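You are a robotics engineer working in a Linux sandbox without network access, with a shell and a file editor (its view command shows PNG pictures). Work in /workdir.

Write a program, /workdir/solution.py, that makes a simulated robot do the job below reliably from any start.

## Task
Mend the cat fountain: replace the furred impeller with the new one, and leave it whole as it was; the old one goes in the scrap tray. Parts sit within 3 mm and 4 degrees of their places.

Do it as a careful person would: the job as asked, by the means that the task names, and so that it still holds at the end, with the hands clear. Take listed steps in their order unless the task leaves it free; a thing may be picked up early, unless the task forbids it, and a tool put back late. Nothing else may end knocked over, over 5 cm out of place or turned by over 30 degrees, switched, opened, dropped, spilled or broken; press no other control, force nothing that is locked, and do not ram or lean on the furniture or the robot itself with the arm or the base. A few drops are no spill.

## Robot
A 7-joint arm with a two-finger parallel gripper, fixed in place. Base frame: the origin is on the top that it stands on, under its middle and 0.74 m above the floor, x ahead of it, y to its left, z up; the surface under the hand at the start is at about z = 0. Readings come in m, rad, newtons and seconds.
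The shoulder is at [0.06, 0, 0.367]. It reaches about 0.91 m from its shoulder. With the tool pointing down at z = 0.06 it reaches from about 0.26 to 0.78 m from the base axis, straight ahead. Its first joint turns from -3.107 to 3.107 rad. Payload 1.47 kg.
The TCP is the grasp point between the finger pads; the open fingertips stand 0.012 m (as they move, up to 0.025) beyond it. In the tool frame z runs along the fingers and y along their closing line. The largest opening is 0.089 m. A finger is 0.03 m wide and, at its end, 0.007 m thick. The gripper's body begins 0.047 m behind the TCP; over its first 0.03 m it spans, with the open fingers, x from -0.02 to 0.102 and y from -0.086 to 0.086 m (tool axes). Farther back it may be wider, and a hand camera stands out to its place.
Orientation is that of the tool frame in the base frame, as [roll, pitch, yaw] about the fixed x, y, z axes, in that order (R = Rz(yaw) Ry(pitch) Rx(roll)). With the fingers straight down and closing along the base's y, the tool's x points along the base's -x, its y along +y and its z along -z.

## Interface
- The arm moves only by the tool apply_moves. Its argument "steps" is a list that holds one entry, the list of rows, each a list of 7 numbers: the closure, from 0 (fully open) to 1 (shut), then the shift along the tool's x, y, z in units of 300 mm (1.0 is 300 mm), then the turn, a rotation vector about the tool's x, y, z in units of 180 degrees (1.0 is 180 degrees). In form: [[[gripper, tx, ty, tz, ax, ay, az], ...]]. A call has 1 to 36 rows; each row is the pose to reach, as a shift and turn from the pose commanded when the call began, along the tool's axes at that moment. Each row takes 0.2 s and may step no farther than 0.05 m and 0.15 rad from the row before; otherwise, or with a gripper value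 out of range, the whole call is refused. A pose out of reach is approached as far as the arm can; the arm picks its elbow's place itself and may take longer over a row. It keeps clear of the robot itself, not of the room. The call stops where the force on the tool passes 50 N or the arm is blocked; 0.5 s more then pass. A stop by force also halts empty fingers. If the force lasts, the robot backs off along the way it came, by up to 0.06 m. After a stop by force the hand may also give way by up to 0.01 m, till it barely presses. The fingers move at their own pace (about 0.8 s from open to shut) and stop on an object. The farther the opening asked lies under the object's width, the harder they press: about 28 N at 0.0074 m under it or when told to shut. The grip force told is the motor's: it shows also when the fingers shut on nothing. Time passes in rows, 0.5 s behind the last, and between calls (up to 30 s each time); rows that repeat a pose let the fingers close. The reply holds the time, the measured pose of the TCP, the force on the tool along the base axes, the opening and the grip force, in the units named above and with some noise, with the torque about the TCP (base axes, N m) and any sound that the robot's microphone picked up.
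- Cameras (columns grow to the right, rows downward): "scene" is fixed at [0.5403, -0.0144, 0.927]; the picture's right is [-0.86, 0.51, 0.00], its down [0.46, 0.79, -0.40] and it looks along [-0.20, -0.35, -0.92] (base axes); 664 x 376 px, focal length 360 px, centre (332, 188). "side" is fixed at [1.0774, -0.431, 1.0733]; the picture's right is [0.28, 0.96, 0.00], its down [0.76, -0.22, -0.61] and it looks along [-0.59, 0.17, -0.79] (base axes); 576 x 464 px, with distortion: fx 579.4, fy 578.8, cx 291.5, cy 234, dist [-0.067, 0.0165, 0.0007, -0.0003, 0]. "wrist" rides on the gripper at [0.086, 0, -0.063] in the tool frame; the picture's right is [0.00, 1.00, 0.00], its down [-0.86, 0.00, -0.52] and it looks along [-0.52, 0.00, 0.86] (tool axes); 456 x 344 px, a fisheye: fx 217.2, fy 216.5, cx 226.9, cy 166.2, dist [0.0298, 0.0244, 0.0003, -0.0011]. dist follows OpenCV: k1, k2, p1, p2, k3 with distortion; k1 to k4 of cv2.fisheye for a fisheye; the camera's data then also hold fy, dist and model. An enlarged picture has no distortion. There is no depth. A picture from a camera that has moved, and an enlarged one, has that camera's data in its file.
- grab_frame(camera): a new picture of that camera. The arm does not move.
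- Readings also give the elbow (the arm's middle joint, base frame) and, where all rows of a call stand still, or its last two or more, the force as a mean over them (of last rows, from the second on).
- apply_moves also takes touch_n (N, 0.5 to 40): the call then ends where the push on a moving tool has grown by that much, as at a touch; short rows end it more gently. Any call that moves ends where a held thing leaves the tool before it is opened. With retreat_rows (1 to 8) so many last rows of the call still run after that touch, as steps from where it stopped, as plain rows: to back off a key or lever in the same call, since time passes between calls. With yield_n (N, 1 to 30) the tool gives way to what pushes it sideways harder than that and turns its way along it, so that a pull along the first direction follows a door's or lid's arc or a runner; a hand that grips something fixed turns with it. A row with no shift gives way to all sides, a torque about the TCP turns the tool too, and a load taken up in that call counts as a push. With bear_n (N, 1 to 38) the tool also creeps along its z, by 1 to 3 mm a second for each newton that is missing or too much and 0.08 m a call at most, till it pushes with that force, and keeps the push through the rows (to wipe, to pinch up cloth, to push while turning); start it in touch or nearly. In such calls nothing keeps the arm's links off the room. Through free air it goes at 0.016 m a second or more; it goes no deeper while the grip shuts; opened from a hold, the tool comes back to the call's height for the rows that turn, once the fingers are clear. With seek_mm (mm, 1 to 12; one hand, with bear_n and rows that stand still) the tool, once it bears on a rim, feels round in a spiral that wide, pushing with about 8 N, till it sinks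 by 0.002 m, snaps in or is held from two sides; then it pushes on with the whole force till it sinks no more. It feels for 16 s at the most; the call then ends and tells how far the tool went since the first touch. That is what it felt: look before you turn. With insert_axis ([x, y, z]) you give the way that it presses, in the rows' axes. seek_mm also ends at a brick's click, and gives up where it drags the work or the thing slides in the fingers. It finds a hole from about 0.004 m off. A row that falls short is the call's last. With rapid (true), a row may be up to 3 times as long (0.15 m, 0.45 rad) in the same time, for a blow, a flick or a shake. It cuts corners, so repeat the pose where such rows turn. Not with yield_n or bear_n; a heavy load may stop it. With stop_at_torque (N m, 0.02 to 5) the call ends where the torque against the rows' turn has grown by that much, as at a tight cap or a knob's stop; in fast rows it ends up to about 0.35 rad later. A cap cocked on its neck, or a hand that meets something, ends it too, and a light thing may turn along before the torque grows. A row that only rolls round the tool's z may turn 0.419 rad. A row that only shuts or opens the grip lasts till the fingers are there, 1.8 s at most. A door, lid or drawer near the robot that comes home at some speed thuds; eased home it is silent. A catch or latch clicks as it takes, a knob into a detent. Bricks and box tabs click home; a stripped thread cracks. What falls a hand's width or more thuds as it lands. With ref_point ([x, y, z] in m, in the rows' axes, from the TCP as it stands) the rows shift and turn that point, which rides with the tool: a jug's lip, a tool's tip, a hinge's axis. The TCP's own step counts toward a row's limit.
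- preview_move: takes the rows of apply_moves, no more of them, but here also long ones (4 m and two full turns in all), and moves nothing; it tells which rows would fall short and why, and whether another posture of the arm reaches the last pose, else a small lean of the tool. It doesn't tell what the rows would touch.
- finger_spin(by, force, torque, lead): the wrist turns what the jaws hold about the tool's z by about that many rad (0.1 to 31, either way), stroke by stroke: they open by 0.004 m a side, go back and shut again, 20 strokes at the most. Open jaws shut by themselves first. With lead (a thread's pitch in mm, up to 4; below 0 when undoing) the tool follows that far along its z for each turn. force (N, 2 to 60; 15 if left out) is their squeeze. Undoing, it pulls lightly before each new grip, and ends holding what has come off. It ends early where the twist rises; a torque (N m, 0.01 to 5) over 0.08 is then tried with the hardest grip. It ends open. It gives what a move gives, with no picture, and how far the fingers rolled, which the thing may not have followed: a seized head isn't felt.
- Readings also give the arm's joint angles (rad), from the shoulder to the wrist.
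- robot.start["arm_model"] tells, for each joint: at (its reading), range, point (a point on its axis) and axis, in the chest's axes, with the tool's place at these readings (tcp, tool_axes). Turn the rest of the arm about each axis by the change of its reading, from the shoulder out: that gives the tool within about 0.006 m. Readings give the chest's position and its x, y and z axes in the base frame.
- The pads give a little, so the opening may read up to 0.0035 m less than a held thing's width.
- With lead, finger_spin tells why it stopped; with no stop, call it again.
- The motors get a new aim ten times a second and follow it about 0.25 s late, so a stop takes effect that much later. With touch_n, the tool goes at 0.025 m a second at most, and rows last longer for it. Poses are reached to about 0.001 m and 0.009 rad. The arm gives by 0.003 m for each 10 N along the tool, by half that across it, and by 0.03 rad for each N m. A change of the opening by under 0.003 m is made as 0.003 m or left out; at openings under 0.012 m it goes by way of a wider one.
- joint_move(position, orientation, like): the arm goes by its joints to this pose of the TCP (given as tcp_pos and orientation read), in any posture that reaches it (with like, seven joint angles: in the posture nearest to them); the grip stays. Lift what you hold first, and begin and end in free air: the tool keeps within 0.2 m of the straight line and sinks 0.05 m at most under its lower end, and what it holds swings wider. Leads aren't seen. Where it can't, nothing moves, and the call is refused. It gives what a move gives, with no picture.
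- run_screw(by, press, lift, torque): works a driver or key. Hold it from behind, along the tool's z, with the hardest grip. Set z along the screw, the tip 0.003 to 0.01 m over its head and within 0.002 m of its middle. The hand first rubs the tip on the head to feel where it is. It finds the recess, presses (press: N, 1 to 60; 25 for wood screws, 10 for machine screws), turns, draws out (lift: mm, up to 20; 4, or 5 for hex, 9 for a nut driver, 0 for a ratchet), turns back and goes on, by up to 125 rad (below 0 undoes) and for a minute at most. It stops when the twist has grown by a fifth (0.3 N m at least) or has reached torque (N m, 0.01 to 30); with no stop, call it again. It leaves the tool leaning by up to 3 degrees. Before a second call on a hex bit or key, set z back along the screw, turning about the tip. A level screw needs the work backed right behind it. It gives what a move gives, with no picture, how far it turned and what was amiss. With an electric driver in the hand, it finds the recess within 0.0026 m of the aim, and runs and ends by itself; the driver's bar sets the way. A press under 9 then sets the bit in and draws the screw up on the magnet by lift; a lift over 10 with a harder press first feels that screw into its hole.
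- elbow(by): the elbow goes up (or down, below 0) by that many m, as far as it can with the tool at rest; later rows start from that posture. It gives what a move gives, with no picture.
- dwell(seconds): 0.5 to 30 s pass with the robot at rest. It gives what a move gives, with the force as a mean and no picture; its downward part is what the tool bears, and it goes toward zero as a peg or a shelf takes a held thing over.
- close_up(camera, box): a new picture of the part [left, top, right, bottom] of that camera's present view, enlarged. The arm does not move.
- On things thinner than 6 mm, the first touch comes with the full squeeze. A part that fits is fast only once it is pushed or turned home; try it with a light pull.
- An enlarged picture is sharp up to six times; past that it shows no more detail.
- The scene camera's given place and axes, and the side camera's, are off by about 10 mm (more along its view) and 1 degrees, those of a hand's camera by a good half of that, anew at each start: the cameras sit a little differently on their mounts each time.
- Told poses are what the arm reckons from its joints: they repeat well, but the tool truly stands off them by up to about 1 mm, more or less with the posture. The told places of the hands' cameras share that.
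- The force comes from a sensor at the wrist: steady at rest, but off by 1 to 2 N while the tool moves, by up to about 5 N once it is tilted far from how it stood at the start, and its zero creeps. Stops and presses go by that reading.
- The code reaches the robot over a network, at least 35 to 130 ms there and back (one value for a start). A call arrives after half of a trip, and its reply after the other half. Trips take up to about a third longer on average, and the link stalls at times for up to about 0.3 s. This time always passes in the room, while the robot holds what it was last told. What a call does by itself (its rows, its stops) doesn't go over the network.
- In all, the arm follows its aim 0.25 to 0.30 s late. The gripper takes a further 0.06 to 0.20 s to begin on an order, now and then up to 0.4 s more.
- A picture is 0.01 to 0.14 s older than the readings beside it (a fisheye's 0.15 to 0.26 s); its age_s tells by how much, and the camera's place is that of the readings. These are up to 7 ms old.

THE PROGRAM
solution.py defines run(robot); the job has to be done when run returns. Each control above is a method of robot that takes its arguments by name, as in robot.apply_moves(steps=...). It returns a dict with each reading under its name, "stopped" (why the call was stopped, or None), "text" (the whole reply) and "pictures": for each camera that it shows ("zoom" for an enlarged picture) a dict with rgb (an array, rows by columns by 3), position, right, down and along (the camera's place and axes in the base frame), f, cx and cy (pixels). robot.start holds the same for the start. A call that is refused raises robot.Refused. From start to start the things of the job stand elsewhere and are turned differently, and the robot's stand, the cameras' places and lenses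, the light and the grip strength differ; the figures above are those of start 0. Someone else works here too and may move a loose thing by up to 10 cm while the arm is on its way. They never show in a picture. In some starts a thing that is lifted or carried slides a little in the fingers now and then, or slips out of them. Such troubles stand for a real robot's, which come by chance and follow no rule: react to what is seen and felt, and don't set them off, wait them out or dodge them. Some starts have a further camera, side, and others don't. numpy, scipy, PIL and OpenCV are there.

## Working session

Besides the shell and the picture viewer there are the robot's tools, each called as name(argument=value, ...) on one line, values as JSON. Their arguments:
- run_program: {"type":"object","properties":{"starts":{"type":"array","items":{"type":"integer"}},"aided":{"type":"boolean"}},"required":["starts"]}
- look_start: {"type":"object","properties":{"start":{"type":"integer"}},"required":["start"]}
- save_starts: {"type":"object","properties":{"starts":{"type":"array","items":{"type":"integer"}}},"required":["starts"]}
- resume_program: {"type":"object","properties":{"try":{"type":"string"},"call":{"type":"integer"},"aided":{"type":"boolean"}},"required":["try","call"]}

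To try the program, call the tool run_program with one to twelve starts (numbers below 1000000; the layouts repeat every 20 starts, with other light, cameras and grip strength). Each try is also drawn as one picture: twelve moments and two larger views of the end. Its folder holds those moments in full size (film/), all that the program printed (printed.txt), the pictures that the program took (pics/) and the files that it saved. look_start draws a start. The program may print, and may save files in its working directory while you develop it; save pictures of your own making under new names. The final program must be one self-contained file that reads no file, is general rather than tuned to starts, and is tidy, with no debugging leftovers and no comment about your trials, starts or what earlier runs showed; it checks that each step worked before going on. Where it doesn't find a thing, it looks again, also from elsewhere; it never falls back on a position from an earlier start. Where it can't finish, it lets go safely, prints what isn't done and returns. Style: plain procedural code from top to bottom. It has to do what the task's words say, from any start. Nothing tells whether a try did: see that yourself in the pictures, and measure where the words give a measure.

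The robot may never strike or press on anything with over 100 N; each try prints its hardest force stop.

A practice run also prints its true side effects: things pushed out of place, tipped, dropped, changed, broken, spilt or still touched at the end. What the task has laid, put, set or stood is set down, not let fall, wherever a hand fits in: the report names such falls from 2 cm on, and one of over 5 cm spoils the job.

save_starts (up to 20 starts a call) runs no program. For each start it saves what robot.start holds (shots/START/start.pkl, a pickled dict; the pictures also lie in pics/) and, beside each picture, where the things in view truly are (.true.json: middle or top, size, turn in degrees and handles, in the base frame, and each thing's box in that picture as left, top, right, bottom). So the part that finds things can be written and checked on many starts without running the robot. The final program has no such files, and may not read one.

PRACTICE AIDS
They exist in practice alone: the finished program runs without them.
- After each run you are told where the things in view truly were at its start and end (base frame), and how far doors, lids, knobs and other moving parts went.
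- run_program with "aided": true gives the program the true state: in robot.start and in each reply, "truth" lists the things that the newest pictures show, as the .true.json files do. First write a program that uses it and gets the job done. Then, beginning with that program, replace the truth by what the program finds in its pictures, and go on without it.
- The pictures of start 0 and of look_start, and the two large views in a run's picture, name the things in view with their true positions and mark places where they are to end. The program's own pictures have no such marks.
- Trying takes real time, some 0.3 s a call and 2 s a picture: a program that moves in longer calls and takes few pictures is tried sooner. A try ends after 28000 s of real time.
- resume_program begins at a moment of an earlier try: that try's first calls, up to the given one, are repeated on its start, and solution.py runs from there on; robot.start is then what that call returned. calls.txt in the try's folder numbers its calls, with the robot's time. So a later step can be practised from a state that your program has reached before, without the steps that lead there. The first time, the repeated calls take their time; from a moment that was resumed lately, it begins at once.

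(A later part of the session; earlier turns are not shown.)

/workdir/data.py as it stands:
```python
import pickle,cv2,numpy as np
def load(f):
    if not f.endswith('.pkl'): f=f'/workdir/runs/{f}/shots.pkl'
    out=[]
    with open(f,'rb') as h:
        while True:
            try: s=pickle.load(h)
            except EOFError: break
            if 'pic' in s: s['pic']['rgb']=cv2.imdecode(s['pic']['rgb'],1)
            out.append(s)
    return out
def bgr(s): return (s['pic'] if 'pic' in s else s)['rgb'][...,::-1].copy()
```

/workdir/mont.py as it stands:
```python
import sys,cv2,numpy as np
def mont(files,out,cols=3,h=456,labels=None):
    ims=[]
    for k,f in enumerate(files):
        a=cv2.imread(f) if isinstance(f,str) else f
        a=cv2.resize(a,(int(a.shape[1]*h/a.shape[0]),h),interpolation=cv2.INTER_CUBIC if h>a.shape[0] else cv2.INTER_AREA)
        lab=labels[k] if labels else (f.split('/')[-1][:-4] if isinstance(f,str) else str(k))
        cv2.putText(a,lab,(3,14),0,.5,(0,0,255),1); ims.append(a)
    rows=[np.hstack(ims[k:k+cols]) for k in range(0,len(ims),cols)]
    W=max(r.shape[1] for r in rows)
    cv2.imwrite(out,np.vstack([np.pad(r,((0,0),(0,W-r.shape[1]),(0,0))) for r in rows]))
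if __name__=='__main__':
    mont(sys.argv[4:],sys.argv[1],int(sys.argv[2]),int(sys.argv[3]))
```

```bash
cd /workdir && cat fin/h_look.py fin/z_debug.py
```

```text
# ---------------------------------------------------------------- looking

def look(around=None):
    """A view from the wrist camera, enlarged if the given points take up little of its picture."""
    tool, box = measured(), None
    if around is not None:
        first = arm['robot'].start
        turn = tool[1] @ Rotation.from_euler('xyz', first['orientation']).as_matrix().T
        camera = dict(first['pictures']['wrist'], **{'on hand': True})
        camera.update({axis: turn @ camera[axis] for axis in ('right', 'down', 'along')},
                      position=tool[0] + turn @ (camera['position'] - np.array(first['tcp_pos'])))
        pixels, size = project(camera, around), np.array(camera['rgb'].shape[1::-1])
        half = max(np.ptp(pixels, axis=0).max() / 2, 38)
        if half < 115:
            middle = np.clip((pixels.min(axis=0) + pixels.max(axis=0)) / 2, half, size - half)
            box = [*(middle - half).tolist(), *(middle + half).tolist()]
    if box:
        reply = arm['robot'].close_up(camera='wrist', box=box)
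    else:
        reply = arm['robot'].grab_frame(camera='wrist')
    store(reply, 'zoom' if box else 'wrist')  #DEBUG
    return make_view(reply['pictures']['zoom' if box else 'wrist'], tool, arm['reply']['grip_width'])


def patch(middle, half, step, heights):
    """A grid of places around one."""
    steps = np.arange(-half, half + step / 2, step)
    return block(middle[0] + steps, middle[1] + steps, heights)


def overview(foot):
    """Views of the bench from high up around the fountain."""
    way, out, views = bearing(foot), min(radial(foot), 0.55), []
    rise()
    for place in ((out, -0.15, 0.4), (out + 0.02, 0.0, 0.45), (out, 0.15, 0.4),
                  (0.3, 0.15, 0.2), (0.26, 0.0, 0.1), (0.3, -0.15, 0.2)):
        sweep_to(*lookout(way, *place))
        views.append(look())
    return views


def find_fountain():
    """Look over the part of the bench that the scene camera shows. Gives the dish's pose."""
    scene = arm['robot'].start['pictures']['scene']
    way = bearing(np.array(scene['position']) - np.array(scene['along']) * scene['position'][2] / scene['along'][2])
    for aside in (0.0, 0.4, -0.4):
        untwist(way + aside)
        views = [look()]
        for middle in standing_out('dish', views, patch(arm['p'], 0.6, 0.01, [0.079]), 4):
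            pose, support = recognise('dish', views, middle, 0)
            note('fountain', pose[0].round(3), 'sup %.2f' % support)  #DEBUG
            if support > 0.4:
                return pose
    raise Stuck('the fountain was not found')


def survey():
    """Find the fountain, and from it how the wrist camera sits on its mount. Gives views of the bench."""
    for _ in range(3):
        world['mount'] = np.zeros(6)
        foot, R = find_fountain()
        way, near = bearing(foot), []
        p = foot - rot_z(way) @ [max(radial(foot) - 0.66, 0), 0, 0] + 0.115 * UP
        sweep_to(p + 0.12 * UP, tool_down(way + 2.1))
        for roll in (2.1, 0.7, -0.7, -2.1):
            move(p, tool_down(way + roll), rest=2)
            near.append(look())
        far = overview(foot)
        middle = np.median([recognise('dish', [view], foot + 0.013 * UP, 0)[0][0] for view in near], axis=0)
        dish, spread = (middle * FLAT + PARTS['dish']['seat'] * UP, R), [0.01, 0.01, 0.0002, 0.004, 0.004, 0.1]
        for views, reach in ((near, 0.016), (near, 0.008), (near + far, 0.006), (near + far, 0.004)):
            dish, support = fit('dish', views, dish, spread, reach=reach, mount_spread=1)
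        note('CALIB', (world['mount'] * 1000).round(1), 'sup %.2f' % support, off('dish', dish))  #DEBUG
        if support > 0.5:
            seated[:] = ['pump', 'old impeller', *STACK]
            where.update({name: (dish[0] * FLAT + PARTS[name]['seat'] * UP, rot_z(heading(dish[1]))) for name in seated})
            return far
    raise Stuck('the fountain is not seen well enough')


def views_of(place, size):
    """Two views of a place, near enough for a thing of that size."""
    way, out, views = bearing(place), np.clip(radial(place), 0.3, 0.62), []
    for roll in (-0.7, 0.7):
        R = rot_z(way) @ rot([0, -np.clip(2.5 * (radial(place) - out), -0.3, 0.45), 0]) @ tool_down(roll)
        p = SHOULDER * FLAT + rot_z(way) @ [out, 0, place[2] + 0.08 + size]
        while p[2] < LOOKOUT_HEIGHT - 0.1 and min(room(p, R, hand_points(OPENING))) < 0.03:
            p = p + 0.02 * UP
        travel(p, R, OPENING)
        views.append(look(place + block(*[(-size - 0.012, size + 0.012)] * 3)))
    return views


def record(name, pose):
    """Note where a thing is. A seated part that is still level and at its height tells where the fountain is."""
    foot, R = pose
    if name in seated and abs(foot[2] - PARTS[name]['seat']) < 0.004 and tilt(R) < 0.1:
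        shift = (foot - seat_of(name)) * FLAT
        if name in ('pump', 'cover') or np.linalg.norm(shift) > 0.002:
            where.update({other: (where[other][0] + shift, where[other][1]) for other in seated if other in where})
    elif name in seated:
        seated.remove(name)
    where[name] = pose


def search(name, views=None):
    """Find a thing anywhere on the bench, however it lies."""
    part, fountain = PARTS[name], where['pump'][0]
    last = middle_of(name, where[name]) if name in where else fountain
    standing = name in ('pump', 'tray')
    most_tilt = 0 if standing else np.pi if 'waist' in part else 1.3
    for attempt in range(3):
        wide = views is not None or attempt > 0
        views = views or (overview(fountain) if attempt else views_of(last * FLAT, 0.13))
        heights = [part['height'] / 2] if standing else part['height'] / 2 + np.arange(0, 0.1, 0.012)
        best = (None, 0.0)
        for middle in standing_out(name, views, patch(last, 0.55 if wide else 0.25, 0.005, heights), 4):
            close = views_of(middle, part['radius'] + 0.01)
            around = patch(middle, 0.02, 0.002, [middle[2]] if standing else middle[2] + np.arange(-8, 9) * 0.003)
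            for place in standing_out(name, close, around[around[:, 2] > 0.004], 1):
                best = max(best, recognise(name, close, place, most_tilt), key=lambda result: result[1])
            note('search', name, middle.round(3), 'best %.2f' % best[1], best[0] and off(name, best[0]))  #DEBUG
            if best[1] > 0.6:
                break
        if best[1] > 0.42:
            return record(name, best[0])
        views = None
    raise Stuck(f'the {name} was not found')


def in_the_way(name):
    """The bodies that hide some of a thing: what the hand holds, and what stands on it."""
    p, R = measured()
    poses = {other: where[other] for other in on_axis(where[name][0])
             if where[other][0][2] > where[name][0][2] + 0.005 and name != 'tray'}
    if arm['held']:
        poses[arm['held']] = p + R @ arm['grasp'][0], R @ arm['grasp'][1]
    return [pose[0] + corners @ pose[1].T for other, pose in poses.items() for _, corners in SHAPES[other]]


def confirm(name, view=None):
    """Measure a thing where it is thought to be. Gives how far off it was."""
    foot, R = where[name]
    view = without(view or look(surroundings(name, where[name])), in_the_way(name))
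    spread = [0.008, 0.008, 0.0004, 0.01, 0.01, 0.3] if tilt(R) < 0.1 else [0.002, 0.002, 0.002, 0.05, 0.05, 0.1]
    pose, support = refit(name, [view], (foot, R), spread, R)
    note('confirm', name, 'sup %.2f' % support, 'moved', ((pose[0] - foot) * 1000).round(1), off(name, pose))  #DEBUG
    if support < 0.35:
        raise Again(name)
    record(name, pose)
    return np.linalg.norm(middle_of(name, pose) - middle_of(name, (foot, R)))


def surroundings(name, pose):
    """Points around a thing, with a margin."""
    corners = corners_of(name, pose)[::5]
    return np.vstack([corners + shift for shift in 0.01 * np.vstack([np.eye(3), -np.eye(3)])])


def dbg(*a):
    with open('log.txt','a') as f: print(*a,file=f)


def note(*a):
    dbg('[%.1f #%d]' % (arm['reply']['t'], DBG['shots'] - 1), *a)


def log(r):
    extra = [l for l in r['text'].split('\n') if l.split(':')[0] not in ('t','tcp_pos','orientation','ft_force','wrist_torque','grip_width','finger_force','joint angles','elbow','chest position','chest axes','mean force') and not l.startswith(('joints allow','stopped in'))]
    dbg('   .', r['t'], r['tcp_pos'], 'F', r.get('mean force', r['ft_force']), 'w', r['grip_width'], r['finger_force'], 'q', np.round(r['joint angles'], 1).tolist(), (r['stopped'] or '')[:60], *extra)


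TRUE_NAMES = {'flower spout': 'spout', 'drinking dish': 'dish', 'carbon filter': 'filter', 'filter carrier': 'carrier', 'pump cover': 'cover', 'furred impeller': 'old impeller', 'new impeller': 'new impeller', 'fountain basin': 'basin'}
TRUTH = {}
DBG = dict(shots=0, seen=[])


def store(r, key):
    import pickle
    DBG['seen'] = []
    for t in (arm['robot'].start.get('truth', []) if not TRUTH else []) + r.get('truth', []):
        TRUTH[TRUE_NAMES.get(t['name'], t['name'])] = t; DBG['seen'].append(TRUE_NAMES.get(t['name'], t['name']))
    pic = dict(r['pictures'][key]); pic['rgb'] = cv2.imencode('.png', pic['rgb'])[1]
    with open('shots.pkl', 'ab') as f:
        pickle.dump(dict(tag=key, pic=pic, truth=dict(TRUTH), seen=DBG['seen'], tool=measured(), w=arm['reply']['grip_width'], t=arm['reply']['t'], held=arm.get('held'), where=dict(where), mount=world['mount'].copy()), f)
    DBG['shots'] += 1


def off(name, pose):
    key = {'pump': 'basin', 'tray': 'scrap tray'}.get(name, name)
    if key not in TRUTH: return ''
    t = TRUTH[key]; c = middle_of(name, pose) - t['centre']
    if name == 'pump': c[2] = pose[0][2]
    fold = PARTS[name].get('ribs', PARTS[name]['fold'])
    y = np.degrees(wrap(heading(pose[1]) - np.radians(t['yaw'] + 18 * (name == 'spout')), 2 * np.pi / max(fold, 1))) if fold else 0
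    return 'ERR%s [%.1f %.1f %.1f] yaw %.0f tilt %.0f/%s' % ('' if key in DBG['seen'] else '?', *(c * 1000), y, np.degrees(tilt(pose[1])), t.get('tilt'))


def finish():
    import pickle
    pickle.dump(dict(world), open('world.pkl', 'wb'))
    L = open('log.txt').read()
    print('t %.0f' % arm['reply']['t'], {k: L.count(k) for k in ('AGAIN', 'SEEK', 'left the tool', 'search', 'REFUSED') if k in L})
```

```bash
cd /workdir && cat fin/i_job.py
```

```text
# ---------------------------------------------------------------- handling

def top_near(place):
    """Height of the highest thing that a part at a place has to be lifted off or lowered onto."""
    tops = [corners_of(name, pose)[:, 2].max() for name, pose in where.items()
            if apart(pose[0], place) < PARTS[name]['radius'] + 0.02]
    return max(tops + [BASIN_HEIGHT if apart(place, where['pump'][0]) < BASIN_RADIUS + 0.03 else 0.0])


def over(p, R, place, local):
    """A place straight over p at which some points of the tool clear what stands at a place."""
    return p + UP * max(top_near(place) + 0.012 - (p + local @ R.T)[:, 2].min(), 0.0)


def holding():
    return arm['held'] and arm['reply']['grip_width'] > arm['width'] + 0.004


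def held_pose():
    p, R = measured()
    return p + R @ arm['grasp'][0], R @ arm['grasp'][1]


def let_go():
    """Open the fingers and lift them clear."""
    name = arm['held']
    where[name], arm['held'] = held_pose(), None
    set_fingers(PARTS[name]['width'] + 0.016)
    back = arm['p'] - 0.03 * arm['R'][:, 2]
    move(back, rest=0)
    move(over(back, arm['R'], where[name][0], hand_points(arm['width'])), rest=2)


def approach(name, goal):
    """Bring the open fingers around a part. Gives the pose that it is to end in, and the goal it can go to."""
    width = PARTS[name]['width'] + 0.02
    for _ in range(4):
        choice = plan(name, goal)
        if goal != 'bench' and (not choice or (tilt(-choice[0][1]) > 0.25 and name not in world['regrasped'])):
            world['regrasped'].add(name)
            goal, choice = 'bench', plan(name, 'bench')
        if not choice:
            raise Stuck(f'there is no way to move the {name}')
        (grasp, end), before = choice, where[name]
        p, R = tool_for(before, grasp)
        travel(over(p - 0.03 * R[:, 2], R, before[0], hand_points(width)), R, width)
        shift = confirm(name)
        turn = before[1].T @ where[name][1]
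        if shift < 0.006 and tilt(turn) < 0.1 and (abs(heading(turn)) < 0.1 or 'ribs' not in PARTS[name]):
            break
    waist = np.array([0, 0, PARTS[name].get('waist', 0.0)])
    p = p + where[name][0] + where[name][1] @ waist - before[0] - before[1] @ waist
    if not (move(p - 0.03 * R[:, 2], R, touch_n=4, rest=0) and move(p - 0.002 * R[:, 2], R, touch_n=4, rest=0)):
        shift_up(0.05)
        raise Again(name)
    settle(p, R)
    return (end[0], end[1] if goal == 'seat' else end[1] @ rot_z(heading(turn))), goal


def pick_up(name):
    """Grip the part between the fingers and lift it clear."""
    part, place = PARTS[name], where[name][0]
    try:
        if confirm(name) > 0.005:
            raise Again(name)
    except Again:
        move(over(arm['p'] + 0.03 * UP, arm['R'], place, hand_points(arm['width'])), touch_n=5)
        raise
    set_fingers(part['width'] - 0.012)
    p, R = measured()
    foot, turn = where.pop(name)
    waist = R.T @ (foot + turn[:, 2] * part.get('waist', 0.0) - p)
    arm.update(held=name, grasp=(R.T @ (foot - p) - [0, waist[1], 0], R.T @ turn))
    if not holding() or abs(arm['reply']['grip_width'] - part['width']) > 0.005:
        let_go()
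        raise Again(name)
    if name in seated:
        world['yaw'].setdefault(name, heading(turn))
        seated.remove(name)
        for _ in range(8 if name == 'cover' else 0):
            if not shift_up(0.001, rest=2) or heard('pop'):
                break
    if not move(over(arm['p'] + 0.015 * UP, R, place, carried(arm['width'])), touch_n=8) and holding():
        move(p, step=0.01, touch_n=8)
        let_go()
        raise Again(name)


def check_grasp(view):
    """See how the part sits between the fingers now."""
    name, (p, R) = arm['held'], measured()
    guess = held_pose()
    waist = PARTS[name].get('waist', PARTS[name]['tip'])
    pose, support = refit(name, [view], guess, [0.003, 0.0005, 0.003, 0.02, 0.1, 0.1], R if tilt(-arm['grasp'][1]) < 0.6 else guess[1])
    note('in hand', name, 'sup %.2f' % support, 'slid', (R.T @ (middle_of(name, pose) - middle_of(name, guess)) * 1000).round(1), np.degrees(R.T @ Rotation.from_matrix(pose[1] @ guess[1].T).as_rotvec()).round(1), off(name, pose))  #DEBUG
    if support > 0.35:
        arm['grasp'] = R.T @ (pose[0] - p), R.T @ pose[1]


def lower(p, slow):
    """Go down till the part touches. Gives how far over p that was."""
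    if move(p + 0.005 * UP, touch_n=4, step=0.004 if slow else 0.03, rest=0):
        move(p - 0.012 * UP, touch_n=2.5, step=0.0012)
    return measured()[0][2] - p[2]


def press(newtons, **options):
    follow([(arm['p'], arm['R'])] * 5, bear_n=newtons, insert_axis=(-arm['R'][2]).tolist(), **options)
    arm['p'], arm['R'] = measured()


def ease_off():
    """Back off till the hand hardly pushes."""
    for _ in range(8):
        push = force()
        if np.linalg.norm(push) < 2.5:
            break
        move(arm['p'] + push * [0.0001, 0.0001, 0.0003], rest=2)


def snap_home():
    """Press the cover on, harder and harder, till it snaps."""
    for newtons in (8, 14, 20, 26, 32, 38):
        press(newtons)
        if heard('snap'):
            ease_off()
            return True
    ease_off()
    return False


def put_down(end, goal):
    """Carry the held part over its place, lower it till it rests there, and let go."""
    name = arm['held']
    base = {'tray': 'tray', 'seat': {'new impeller': 'pump', 'cover': 'pump', 'spout': 'dish'}.get(name)}.get(goal)
    local = base and where[base][1].T @ (end[0] - where[base][0])
    p, R = tool_for(end, arm['grasp'])
    travel(over(p + 0.012 * UP, R, end[0], carried(arm['width'])), R)
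    for _ in range(3 if goal == 'seat' else 2):
        if not holding():
            break
        view = look(np.vstack([surroundings(name, held_pose()), surroundings(base, where[base]) if base else end[0]]))
        check_grasp(view)
        if base:
            confirm(base, view)
        if goal != 'bench':
            end = seat_of(name) if goal == 'seat' else where[base][0] + where[base][1] @ local, end[1]
        p, R = tool_for(end, arm['grasp'])
        hover = over(p + 0.012 * UP, R, end[0], carried(arm['width']))
        settle(hover, R)
        gap = lower(p, goal == 'seat')
        if goal == 'seat' and 0.004 < gap and holding():
            note('SEEK from %.4f' % gap)  #DEBUG
            press(8, seek_mm=3)
            ease_off()
            gap = measured()[0][2] - p[2]
        note('SET', name, goal, '%.4f' % gap)  #DEBUG
        if holding() and abs(gap) < (0.004 if goal == 'seat' else 0.008) and ((name, goal) != ('cover', 'seat') or snap_home()):
            let_go()
            where[name] = end
            if goal == 'seat':
                seated.append(name)
            return
        move(hover, step=0.01, rest=2)
    raise Again(base or name)


def put_aside():
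    """Set the held part down wherever there is room for it."""
    name, R = arm['held'], held_pose()[1]
    level = rot([0.0, np.copysign(1.4, 1), 0.0]) if tilt(R) > 0.8 else np.eye(3)
    if tilt(R) > 0.8:
        level = R
    _, end = best_end(name, arm['grasp'], level, bench_spots(name))
    if end is None:
        raise Stuck(f'there is no room for the {name}')
    put_down(end, 'bench')


def arrived(name, goal):
    foot, R = where[name]
    if goal == 'seat':
        return name in seated
    if goal == 'tray':
        across = (middle_of(name, where[name]) - where['tray'][0]) @ where['tray'][1]
        return np.all(np.abs(across) < [*(TRAY_INSIDE - 0.004), 0.024])
    piled = any(abs(where[other][0][2] + PARTS[other]['height'] - foot[2]) < 0.003 for other in on_axis(foot))
    return tilt(R) < 0.1 and apart(foot, where['pump'][0]) > BASIN_RADIUS and (foot[2] < 0.004 or piled)


def recover(name, trouble):
    """After a mishap: empty the hand, and find again the part and whatever else was not where it should be."""
    if holding():
        put_aside()
    if arm['held']:
        where[name], arm['held'] = held_pose(), None
    if trouble not in PARTS:
        untwist(bearing(where['pump'][0]))
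    if trouble in PARTS and trouble != name:
        search(trouble)
    else:
        search(name)


def bring(name, goal):
    """Take a part to the bench, the tray or its seat, and see that it is there."""
    trouble = None
    for _ in range(10):
        try:
            if trouble:
                recover(name, trouble)
                trouble = None
            if arrived(name, goal):
                return
            if twisted():
                untwist(bearing(where['pump'][0]))
            end, next_goal = approach(name, goal)
            pick_up(name)
            if not holding():
                raise Again(name)
            put_down(end, next_goal)
            confirm(name)
        except Again as mishap:
            trouble = name if arm['held'] and not holding() else str(mishap)
            note('AGAIN', name, goal, trouble)  #DEBUG
    raise Stuck(f'the {name} does not get to the {goal}')


def run(robot):
    arm.update(robot=robot, reply=robot.start, width=OPENING, held=None)
    arm['p'], arm['R'] = measured()
    world.update(yaw={}, kept=[], regrasped=set())
    where.clear()
    steps = [*((name, 'bench') for name in STACK[::-1]), ('old impeller', 'tray'),
             *((name, 'seat') for name in ('new impeller', *STACK))]
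    try:
        views = survey()
        map_bench(views)
        search('tray', views)
        search('new impeller', views)
        map_bench(views)
        for name in ('dish', 'filter'):
            feet, costs = bench_spots(name, world['kept'])
            world['kept'] += [(foot, PARTS[name]['radius']) for foot in feet[:1]]
        while steps:
            bring(*steps[0])
            note('DONE', *steps[0], off(steps[0][0], where[steps[0][0]]))  #DEBUG
            world['kept'] = []
            world['yaw']['new impeller'] = world['yaw'].get('old impeller')
            steps.pop(0)
    except (Stuck, Again) as reason:
        print(f'Stopped: {reason}. Not done:', ', '.join(f'{name} to the {goal}' for name, goal in steps))
    rise()
    finish()  #DEBUG
```

```bash
cd /workdir && cat lg.sh sh.py && ls runs && ./lg.sh 47 | cut -c1-200 | head -90
```

```text
#!/bin/bash
# usage: lg.sh START [pattern]
d=$(ls -d /workdir/runs/*_start$1 | tail -1); grep -v '^   \.' $d/log.txt | grep -E "${2:-.}" | sed 's/  */ /g' | cut -c1-${W:-170}
# usage: sh.py START size idx[:name] ...
import sys,glob
from vis import *
d=sorted(glob.glob(f'/workdir/runs/*_start{sys.argv[1]}'))[-1]; S=load(d+'/shots.pkl'); ims=[]; size=int(sys.argv[2])
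for a in sys.argv[3:]:
    k,*n=a.split(':'); s=S[int(k)]; world['mount']=s['mount']
    if n:
        nx=S[min(int(k)+1,len(S)-1)]; where.clear(); where.update(s['where']); ims.append(overlay(V(s),n[0],nx['where'].get(n[0]) or s['where'][n[0]],size=size))
    else: ims.append(bgr(s))
mont(ims,'v1.png',max(1400//size,1) if all(i.shape[0]==i.shape[1] for i in ims) else max(1050//size,1),size,sys.argv[3:])
001_start0
003_start0
004_start4
005_start4
006_start4
007_start0
007_start10
007_start7
008_start10
009_start10
010_start21
010_start26
010_start27
010_start34
011_start40
011_start49
012_start41
012_start42
012_start43
012_start44
012_start45
012_start46
012_start47
012_start48
012_start50
013_start51
013_start52
013_start53
013_start54
013_start55
013_start56
013_start57
013_start58
013_start59
014_start42
015_start21
015_start42
015_start47
015_start54
[7.2 #0] fountain [-0.048 -0.201 0.066] sup 0.11
[7.2 #0] fountain [0.364 0.38 0.067] sup 0.77
[42.1 #10] CALIB [ 0.1 -0.7 1.6 -0.4 -0.9 -4.3] sup 0.78 ERR [1.2 0.1 0.1] yaw -0 tilt 0/0
[42.1 #10] travel level 0.169 short 0.000
[47.9 #11] travel level 0.169 short 0.000
[51.1 #12] search tray [0.184 0.156 0.011] best 0.81 ERR [2.2 0.2 4.8] yaw -0 tilt 0/0
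[51.1 #12] travel level 0.245 short 0.000
[59.2 #13] travel level 0.134 short 0.000
[62.5 #14] search new impeller [0.414 0.701 0.014] best 0.84 ERR [-0.4 -1.4 0.8] yaw 0 tilt 1/0
[62.5 #14] plan spout bench cost 1.31 lean 0.00 [0.464 0.541 0. ] tilt 0.0
[62.5 #14] travel level 0.135 short 0.000
[68.9 #15] confirm spout sup 0.93 moved [-0.1 -1.1 -0. ] ERR [1.1 -0.9 -0.5] yaw -0 tilt 0/0
[75.2 #16] confirm spout sup 0.80 moved [-0.3 -0. 0.1] ERR [0.8 -0.9 -0.4] yaw -0 tilt 0/0
[78.3 #16] travel level 0.165 short 0.000
[83.0 #17] in hand spout sup 0.94 slid [0.8 1.1 0.6] [ 0.2 0.2 -3.2] ERR [0.9 -0.7 -0.0] yaw -0 tilt 0/0
[87.3 #17] SET spout bench -0.0003
[90.7 #18] confirm spout sup 0.92 moved [-0. 0.1 -0.1] ERR [1.1 -0.8 -0.6] yaw -0 tilt 0/0
[90.7 #18] DONE spout bench ERR [1.1 -0.8 -0.6] yaw -0 tilt 0/0
[90.7 #18] plan dish bench cost 0.52 lean 0.00 [0.564 0.441 0. ] tilt 0.0
[90.7 #18] travel level 0.103 short 0.000
[94.1 #19] confirm dish sup 0.97 moved [ 0.2 -0.8 -0.1] ERR [1.4 -0.6 -0.1] yaw -0 tilt 0/0
[98.1 #20] confirm dish sup 0.97 moved [ 0. -0.1 0. ] ERR [1.4 -0.7 -0.1] yaw -0 tilt 0/0
[102.6 #20] travel level 0.168 short 0.000
[107.3 #21] in hand dish sup 0.95 slid [ 0.5 1. -0.2] [0. 0.1 0.2] ERR [0.9 0.1 -0.1] yaw 0 tilt 0/1
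[111.6 #21] SET dish bench -0.0005
[115.1 #22] confirm dish sup 0.97 moved [ 0. 0.8 -0.4] ERR [1.2 -0.1 -0.4] yaw 0 tilt 0/0
[115.1 #22] DONE dish bench ERR [1.2 -0.1 -0.4] yaw 0 tilt 0/0
[115.1 #22] plan filter bench cost 0.36 lean 0.00 [0.344 0.561 0. ] tilt 0.0
[115.1 #22] travel level 0.125 short 0.000
[118.8 #23] confirm filter sup 0.91 moved [ 0.3 -0.8 0. ] ERR [1.5 -0.7 0.0] yaw -0 tilt 0/0
[123.3 #24] confirm filter sup 0.76 moved [-0.2 0.3 0.6] ERR [1.3 -0.4 0.6] yaw -0 tilt 0/0
[128.5 #24] travel level 0.167 short 0.000
[133.1 #25] in hand filter sup 0.90 slid [-0.3 0.8 1. ] [-0.4 0.6 -0.2] ERR [0.8 -0.7 -0.8] yaw 0 tilt 1/0
[137.6 #25] SET filter bench -0.0009
[141.0 #26] confirm filter sup 0.96 moved [ 0.4 0.1 -0.6] ERR [0.5 -0.8 -0.6] yaw 0 tilt 0/0
[141.0 #26] DONE filter bench ERR [0.5 -0.8 -0.6] yaw 0 tilt 0/0
[141.0 #26] plan carrier bench cost 1.60 lean 0.00 [0.345 0.561 0.021] tilt 0.0
[141.0 #26] travel level 0.155 short 0.000
[145.6 #27] confirm carrier sup 0.96 moved [ 0.2 -1.3 0.4] ERR [1.3 -1.1 0.4] yaw -0 tilt 0/0
[150.6 #28] confirm carrier sup 0.94 moved [ 0.1 0.3 -0.1] ERR [1.4 -0.8 0.2] yaw -0 tilt 0/0
[155.5 #28] travel level 0.168 short 0.000
[159.9 #29] in hand carrier sup 0.99 slid [-0.1 0.9 0.3] [-0. 0.1 0. ] ERR [1.0 -0.2 -0.9] yaw -0 tilt 0/0
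[166.6 #29] SET carrier bench 0.0006
[170.0 #30] confirm carrier sup 0.98 moved [ 0.4 -0.4 0.1] ERR [0.9 -0.2 -0.5] yaw 0 tilt 0/0
[170.0 #30] DONE carrier bench ERR [0.9 -0.2 -0.5] yaw 0 tilt 0/0
[170.0 #30] plan cover bench cost 1.01 lean 0.00 [0.424 0.241 0. ] tilt 0.0
[170.0 #30] travel level 0.148 short 0.000
[175.0 #31] confirm cover sup 0.65 moved [ 1. -0.6 0.3] ERR [1.7 -1.0 -0.2] yaw 0 tilt 1/0
[182.3 #32] confirm cover sup 0.68 moved [0.1 0.9 0. ] ERR [1.7 -0.3 -0.2] yaw 0 tilt 1/0
[190.7 #32] travel level 0.157 short 0.000
[195.2 #33] in hand cover sup 0.86 slid [-0.9 0.5 0.1] [-0.4 -1.1 -0. ] ERR [0.2 -0.4 -0.3] yaw 0 tilt 1/1
[199.2 #33] SET cover bench 0.0003
[202.6 #34] confirm cover sup 0.83 moved [ 0.5 -0. 0.1] ERR [0.5 -1.0 -0.4] yaw 0 tilt 0/0
[202.6 #34] DONE cover bench ERR [0.5 -1.0 -0.4] yaw 0 tilt 0/0
[202.6 #34] plan old impeller tray cost 3.84 lean 0.10 [0.203 0.173 0.004] tilt 0.0
[202.6 #34] travel level 0.129 short 0.000
[206.7 #35] confirm old impeller sup 0.93 moved [-0.1 -2.6 0.1] ERR [1.1 -1.2 -0.4] yaw 0 tilt 0/0
[206.7 #35] plan old impeller tray cost 3.84 lean 0.10 [0.203 0.173 0.004] tilt 0.0
[206.7 #35] travel level 0.109 short 0.000
[209.2 #36] confirm old impeller sup 0.69 moved [-0.6 0.1 -0.1] ERR [0.5 -1.2 -0.5] yaw -1 tilt 0/0
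[214.0 #37] confirm old impeller sup 0.76 moved [-0.7 -0.3 -0.2] ERR [-0.1 -1.5 -0.7] yaw -1 tilt 0/0
[219.3 #37] travel level 0.131 short 0.000
[223.8 #38] in hand old impeller sup 0.95 slid [-2. 1. 1.5] [-0.3 0.2 -1. ] ERR [0.0 -2.0 -1.2] yaw 1 tilt 0/0
[223.8 #38] confirm tray sup 0.69 moved [-0.9 -1.1 -0.4] ERR [1.4 -0.9 4.3] yaw 0 tilt 0/0
[229.3 #38] SET old impeller tray -0.0006
[232.7 #39] confirm old impeller sup 0.77 moved [0.7 1.2 0.1] ERR [-0.1 -1.7 -0.8] yaw 0 tilt 0/0
[232.7 #39] DONE old impeller tray ERR [-0.1 -1.7 -0.8] yaw 0 tilt 0/0
[232.7 #39] plan new impeller seat cost 4.56 lean 0.40 [0.365 0.379 0.014] tilt 0.0
[232.7 #39] plan new impeller bench cost 4.76 lean 0.40 [0.324 0.221 0. ] tilt 0.0
[232.7 #39] travel level 0.223 short 0.000
[242.1 #40] confirm new impeller sup 0.00 moved [0. 0. 0.] ERR [-76.4 55.6 0.8] yaw -1 tilt 1/0
[242.1 #40] AGAIN new impeller seat new impeller
[242.1 #40] travel level 0.073 short 0.000
[245.7 #41] travel level 0.210 short 0.000
[248.9 #42] travel level 0.134 short 0.000
[252.5 #43] travel level 0.114 short 0.000
[255.8 #44] search new impeller [0.489 0.645 0.014] best 0.72 ERR [-0.6 -1.0 0.4] yaw -0 tilt 1/0
[255.8 #44] plan new impeller seat cost 3.24 lean 0.30 [0.365 0.379 0.014] tilt 0.0
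[255.8 #44] travel level 0.074 short 0.000
[259.5 #45] confirm new impeller sup 0.70 moved [ 0.9 -0. -0.3] ERR [0.3 -1.2 0.1] yaw -0 tilt 0/0
[264.6 #46] confirm new impeller sup 0.56 moved [ 0.2 -0.1 -0.4] ERR [0.5 -1.4 -0.3] yaw -1 tilt 0/0
[267.4 #46] travel level 0.140 short 0.000
[273.4 #47] in hand new impeller sup 0.60 slid [-2.9 0.5 2.3] [ 0.7 -1.8 -6.8] ERR [-2.5 1.9 -2.3] yaw -2 tilt 2/2
[273.4 #47] confirm pump sup 0.34 moved [-2.1 2.1 0. ] ERR [-1.1 0.9 0.0] yaw 0 tilt 0/0
[273.4 #47] AGAIN new impeller seat pump
[273.4 #47] travel level 0.139 short 0.000
[281.1 #48] in hand new impeller sup 0.56 slid [-0.5 1.3 -0.2] [0.8 4.2 0.1] ERR [2.8 -1.7 -2.1] yaw -2 tilt 4/2
[285.5 #48] SET new impeller bench -0.0018
[288.9 #48] travel level 0.075 short 0.000
[293.1 #49] travel level 0.210 short 0.000
```

View /workdir/start0/pics/000_side.png

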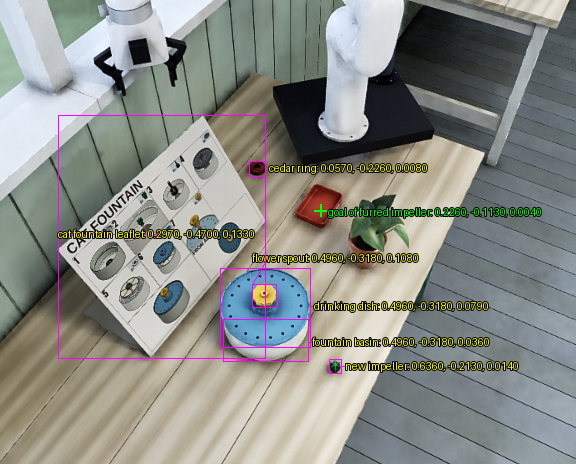

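```bash
cd /workdir && cat vis.py && python sh.py 47 520 46 47 48 38 && cp v1.png v2.png && ./lg.sh 21 | sed -n '/DONE old/,$p' | head -60
```

```text
import os
_ns=globals()
for _f in os.environ.get('VIS','a_head c_shapes d_see').split():
    exec(compile(open(f'/workdir/fin/{_f}.py').read(),f'/workdir/fin/{_f}.py','exec'),_ns)
from data import *
from mont import mont
world['mount']=np.zeros(6)
def V(s): return make_view(s['pic'], s['tool'] if s['pic']['position'][2]<.85 else None, s['w'])
def tpose(s,name):
    t=s['truth'][{'pump':'basin','tray':'scrap tray'}.get(name,name)]; h=.072 if name=='pump' else PARTS[name]['height']
    return np.array(t['centre'])-UP*h/2, rot_z(np.radians(t['yaw']))
def overlay(view,name,pose,scale=None,crop=True,mask=True,size=456):
    X,N,_=outline(view,name,pose); px=project(view,pose[0]+X@pose[1].T)
    im=view['rgb'][...,::-1].copy()
    if crop and len(px):
        c=(px.min(0)+px.max(0))/2; h=np.ptp(px,axis=0).max()*.6+4
    else: c=np.array(im.shape[1::-1])/2; h=im.shape[1]/2
    k=size/(2*h); M=np.array([[k,0,size/2-k*c[0]],[0,k,size/2-k*c[1]]])
    o=cv2.warpAffine(im,M,(size,size),flags=cv2.INTER_CUBIC)
    o=(255*(o/255.)**.7).astype(np.uint8)
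    if mask:
        m=cv2.warpAffine(view['open']*255,M,(size,size))>127
        cv2.drawContours(o,cv2.findContours(m.astype(np.uint8),cv2.RETR_LIST,cv2.CHAIN_APPROX_NONE)[0],-1,(255,255,0),1)
    if len(px):
        off,cl=find_edges(view,name,px,N,2.0)
        for q,g in zip(px@M[:,:2].T+M[:,2],(np.abs(off)<1.2)&(cl>.5)):
            cv2.circle(o,tuple(int(round(v*16)) for v in q),14,(255,0,255) if g else (0,0,255),-1,cv2.LINE_AA,4)
    return o
[267.7 #47] DONE old impeller tray ERR [1.3 1.9 -0.6] yaw 1 tilt 0/0
[275.8 #47] plan new impeller seat cost 1.58 lean 0.20 [ 0.462 -0.349 0.014] tilt 0.0
[275.8 #47] travel level 0.073 short 0.000
[279.7 #48] confirm new impeller sup 0.65 moved [-0.6 -0.6 -0.4] ERR [-0.3 1.5 0.3] yaw -2 tilt 2/0
[285.8 #49] confirm new impeller sup 0.55 moved [ 0.6 0.8 -0.4] ERR [0.4 2.3 -0.1] yaw -2 tilt 1/0
[288.5 #49] travel level 0.139 short 0.000
[293.4 #50] in hand new impeller sup 0.67 slid [-2.2 -0.9 3.4] [ 0.6 -4.3 -0.9] ERR [-2.4 1.4 -3.3] yaw -1 tilt 4/1
[293.4 #50] confirm pump sup 0.33 moved [-0.5 -1.8 0. ] ERR [-1.4 0.8 0.0] yaw 0 tilt 0/0
[293.4 #50] AGAIN new impeller seat pump
[293.4 #50] travel level 0.139 short 0.000
[301.6 #51] in hand new impeller sup 0.48 slid [-0.9 1.4 0.5] [ 0.8 3.3 -0.8] ERR [3.9 2.1 -3.7] yaw 0 tilt 4/3
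[306.3 #51] SET new impeller bench -0.0034
[309.2 #51] travel level 0.074 short 0.000
[312.6 #52] travel level 0.210 short 0.000
[315.8 #53] travel level 0.130 short 0.000
[319.5 #54] travel level 0.130 short 0.000
[322.7 #55] search pump [ 0.297 -0.309 0.014] best 0.28 ERR [-159.6 41.1 3.8] yaw 0 tilt 0/0
[322.7 #55] travel level 0.280 short 0.000
[328.5 #56] travel level 0.249 short 0.000
[331.8 #57] search pump [ 0.332 -0.099 0.014] best 0.28 ERR [-159.6 41.1 3.8] yaw 0 tilt 0/0
[331.8 #57] travel level 0.300 short 0.000
[338.8 #58] travel level 0.129 short 0.000
[342.0 #59] search pump [ 0.457 -0.354 0.014] best 0.83 ERR [0.1 1.4 0.5] yaw 0 tilt 0/0
[348.9 #59] plan new impeller seat cost 0.81 lean 0.10 [ 0.463 -0.351 0.014] tilt 0.0
[348.9 #59] travel level 0.082 short 0.000
[353.1 #60] confirm new impeller sup 0.80 moved [-3.7 -0.1 -0.4] ERR [-0.5 2.4 -0.9] yaw -0 tilt 0/0
[359.2 #61] confirm new impeller sup 0.76 moved [-0.5 0.6 -0.4] ERR [-0.9 3.0 -1.2] yaw -0 tilt 0/0
[362.1 #61] travel level 0.136 short 0.000
[366.4 #62] in hand new impeller sup 0.83 slid [-0.6 -0.8 0.5] [ 0. -0.7 -0.7] ERR [-0.1 3.4 -1.3] yaw -0 tilt 1/0
[366.4 #62] confirm pump sup 0.87 moved [0.2 0.2 0.1] ERR [0.3 1.6 0.6] yaw 0 tilt 0/0
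[372.9 #62] SEEK from 0.0114
[377.4 #62] SET new impeller seat -0.0001
[380.8 #63] confirm new impeller sup 0.74 moved [-0.8 -0.4 -0. ] ERR [-0.4 2.3 0.0] yaw -0 tilt 0/0
[380.8 #63] DONE new impeller seat ERR [-0.4 2.3 0.0] yaw -0 tilt 0/0
[387.6 #63] plan cover seat cost 0.46 lean 0.00 [ 0.463 -0.35 0.02 ] tilt 0.0
[387.6 #63] travel level 0.125 short 0.000
[390.4 #64] confirm cover sup 0.87 moved [-0.7 0.3 -0.1] ERR [0.1 1.5 -0.6] yaw 0 tilt 0/0
[395.2 #65] confirm cover sup 0.96 moved [0.6 0.2 0.3] ERR [0.5 2.0 -0.3] yaw 0 tilt 1/0
[397.8 #65] travel level 0.160 short 0.000
[403.3 #66] in hand cover sup 0.72 slid [ 0.6 -0.5 0.7] [ 0.6 -1.1 0. ] ERR [-0.0 2.1 -1.0] yaw 0 tilt 1/1
[403.3 #66] confirm pump sup 0.75 moved [0.8 0.2 0. ] ERR [1.1 1.8 0.6] yaw 0 tilt 0/0
[410.0 #66] SET cover seat 0.0003
[423.0 #67] confirm cover sup 0.69 moved [ 0. -1.1 0.2] ERR [1.0 1.0 0.3] yaw 0 tilt 0/0
[423.0 #67] DONE cover seat ERR [1.0 1.0 0.3] yaw 0 tilt 0/0
[429.6 #67] plan carrier seat cost 0.01 lean 0.00 [ 0.464 -0.351 0.051] tilt 0.0
[429.6 #67] travel level 0.087 short 0.000
[433.2 #68] confirm carrier sup 0.98 moved [-0.6 0.8 -0.1] ERR [0.3 2.1 0.1] yaw -0 tilt 0/0
[439.3 #69] confirm carrier sup 0.99 moved [-0.1 -0.6 -0.6] ERR [0.2 1.5 -0.5] yaw -0 tilt 0/0
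[442.1 #69] travel level 0.162 short 0.000
[446.2 #70] in hand carrier sup 0.99 slid [-0. -0.8 0.1] [ 0. -0. 0.] ERR [0.3 2.0 -0.6] yaw 0 tilt 0/0
[449.2 #70] SEEK from 0.0542
[476.6 #70] SET carrier seat -0.0064
[479.2 #71] in hand carrier sup 0.99 slid [-0.8 -0.1 -5.7] [-0.3 -0.1 3.6] ERR [0.2 1.7 -0.9] yaw -0 tilt 0/0
[484.4 #71] SEEK from 0.0573
[499.2 #71] SET carrier seat 0.0004
[502.7 #72] confirm carrier sup 0.92 moved [-7.5 -1. -0.8] ERR [-0.4 2.8 -0.2] yaw -0 tilt 0/0
[502.7 #72] DONE carrier seat ERR [-0.4 2.8 -0.2] yaw -0 tilt 0/0
[509.6 #72] plan filter seat cost 0.01 lean 0.00 [ 0.457 -0.352 0.054] tilt 0.0
[509.6 #72] travel level 0.065 short 0.000
[513.2 #73] confirm filter sup 0.96 moved [-0.5 0.2 -0.6] ERR [0.5 2.1 -0.8] yaw 1 tilt 0/0
```

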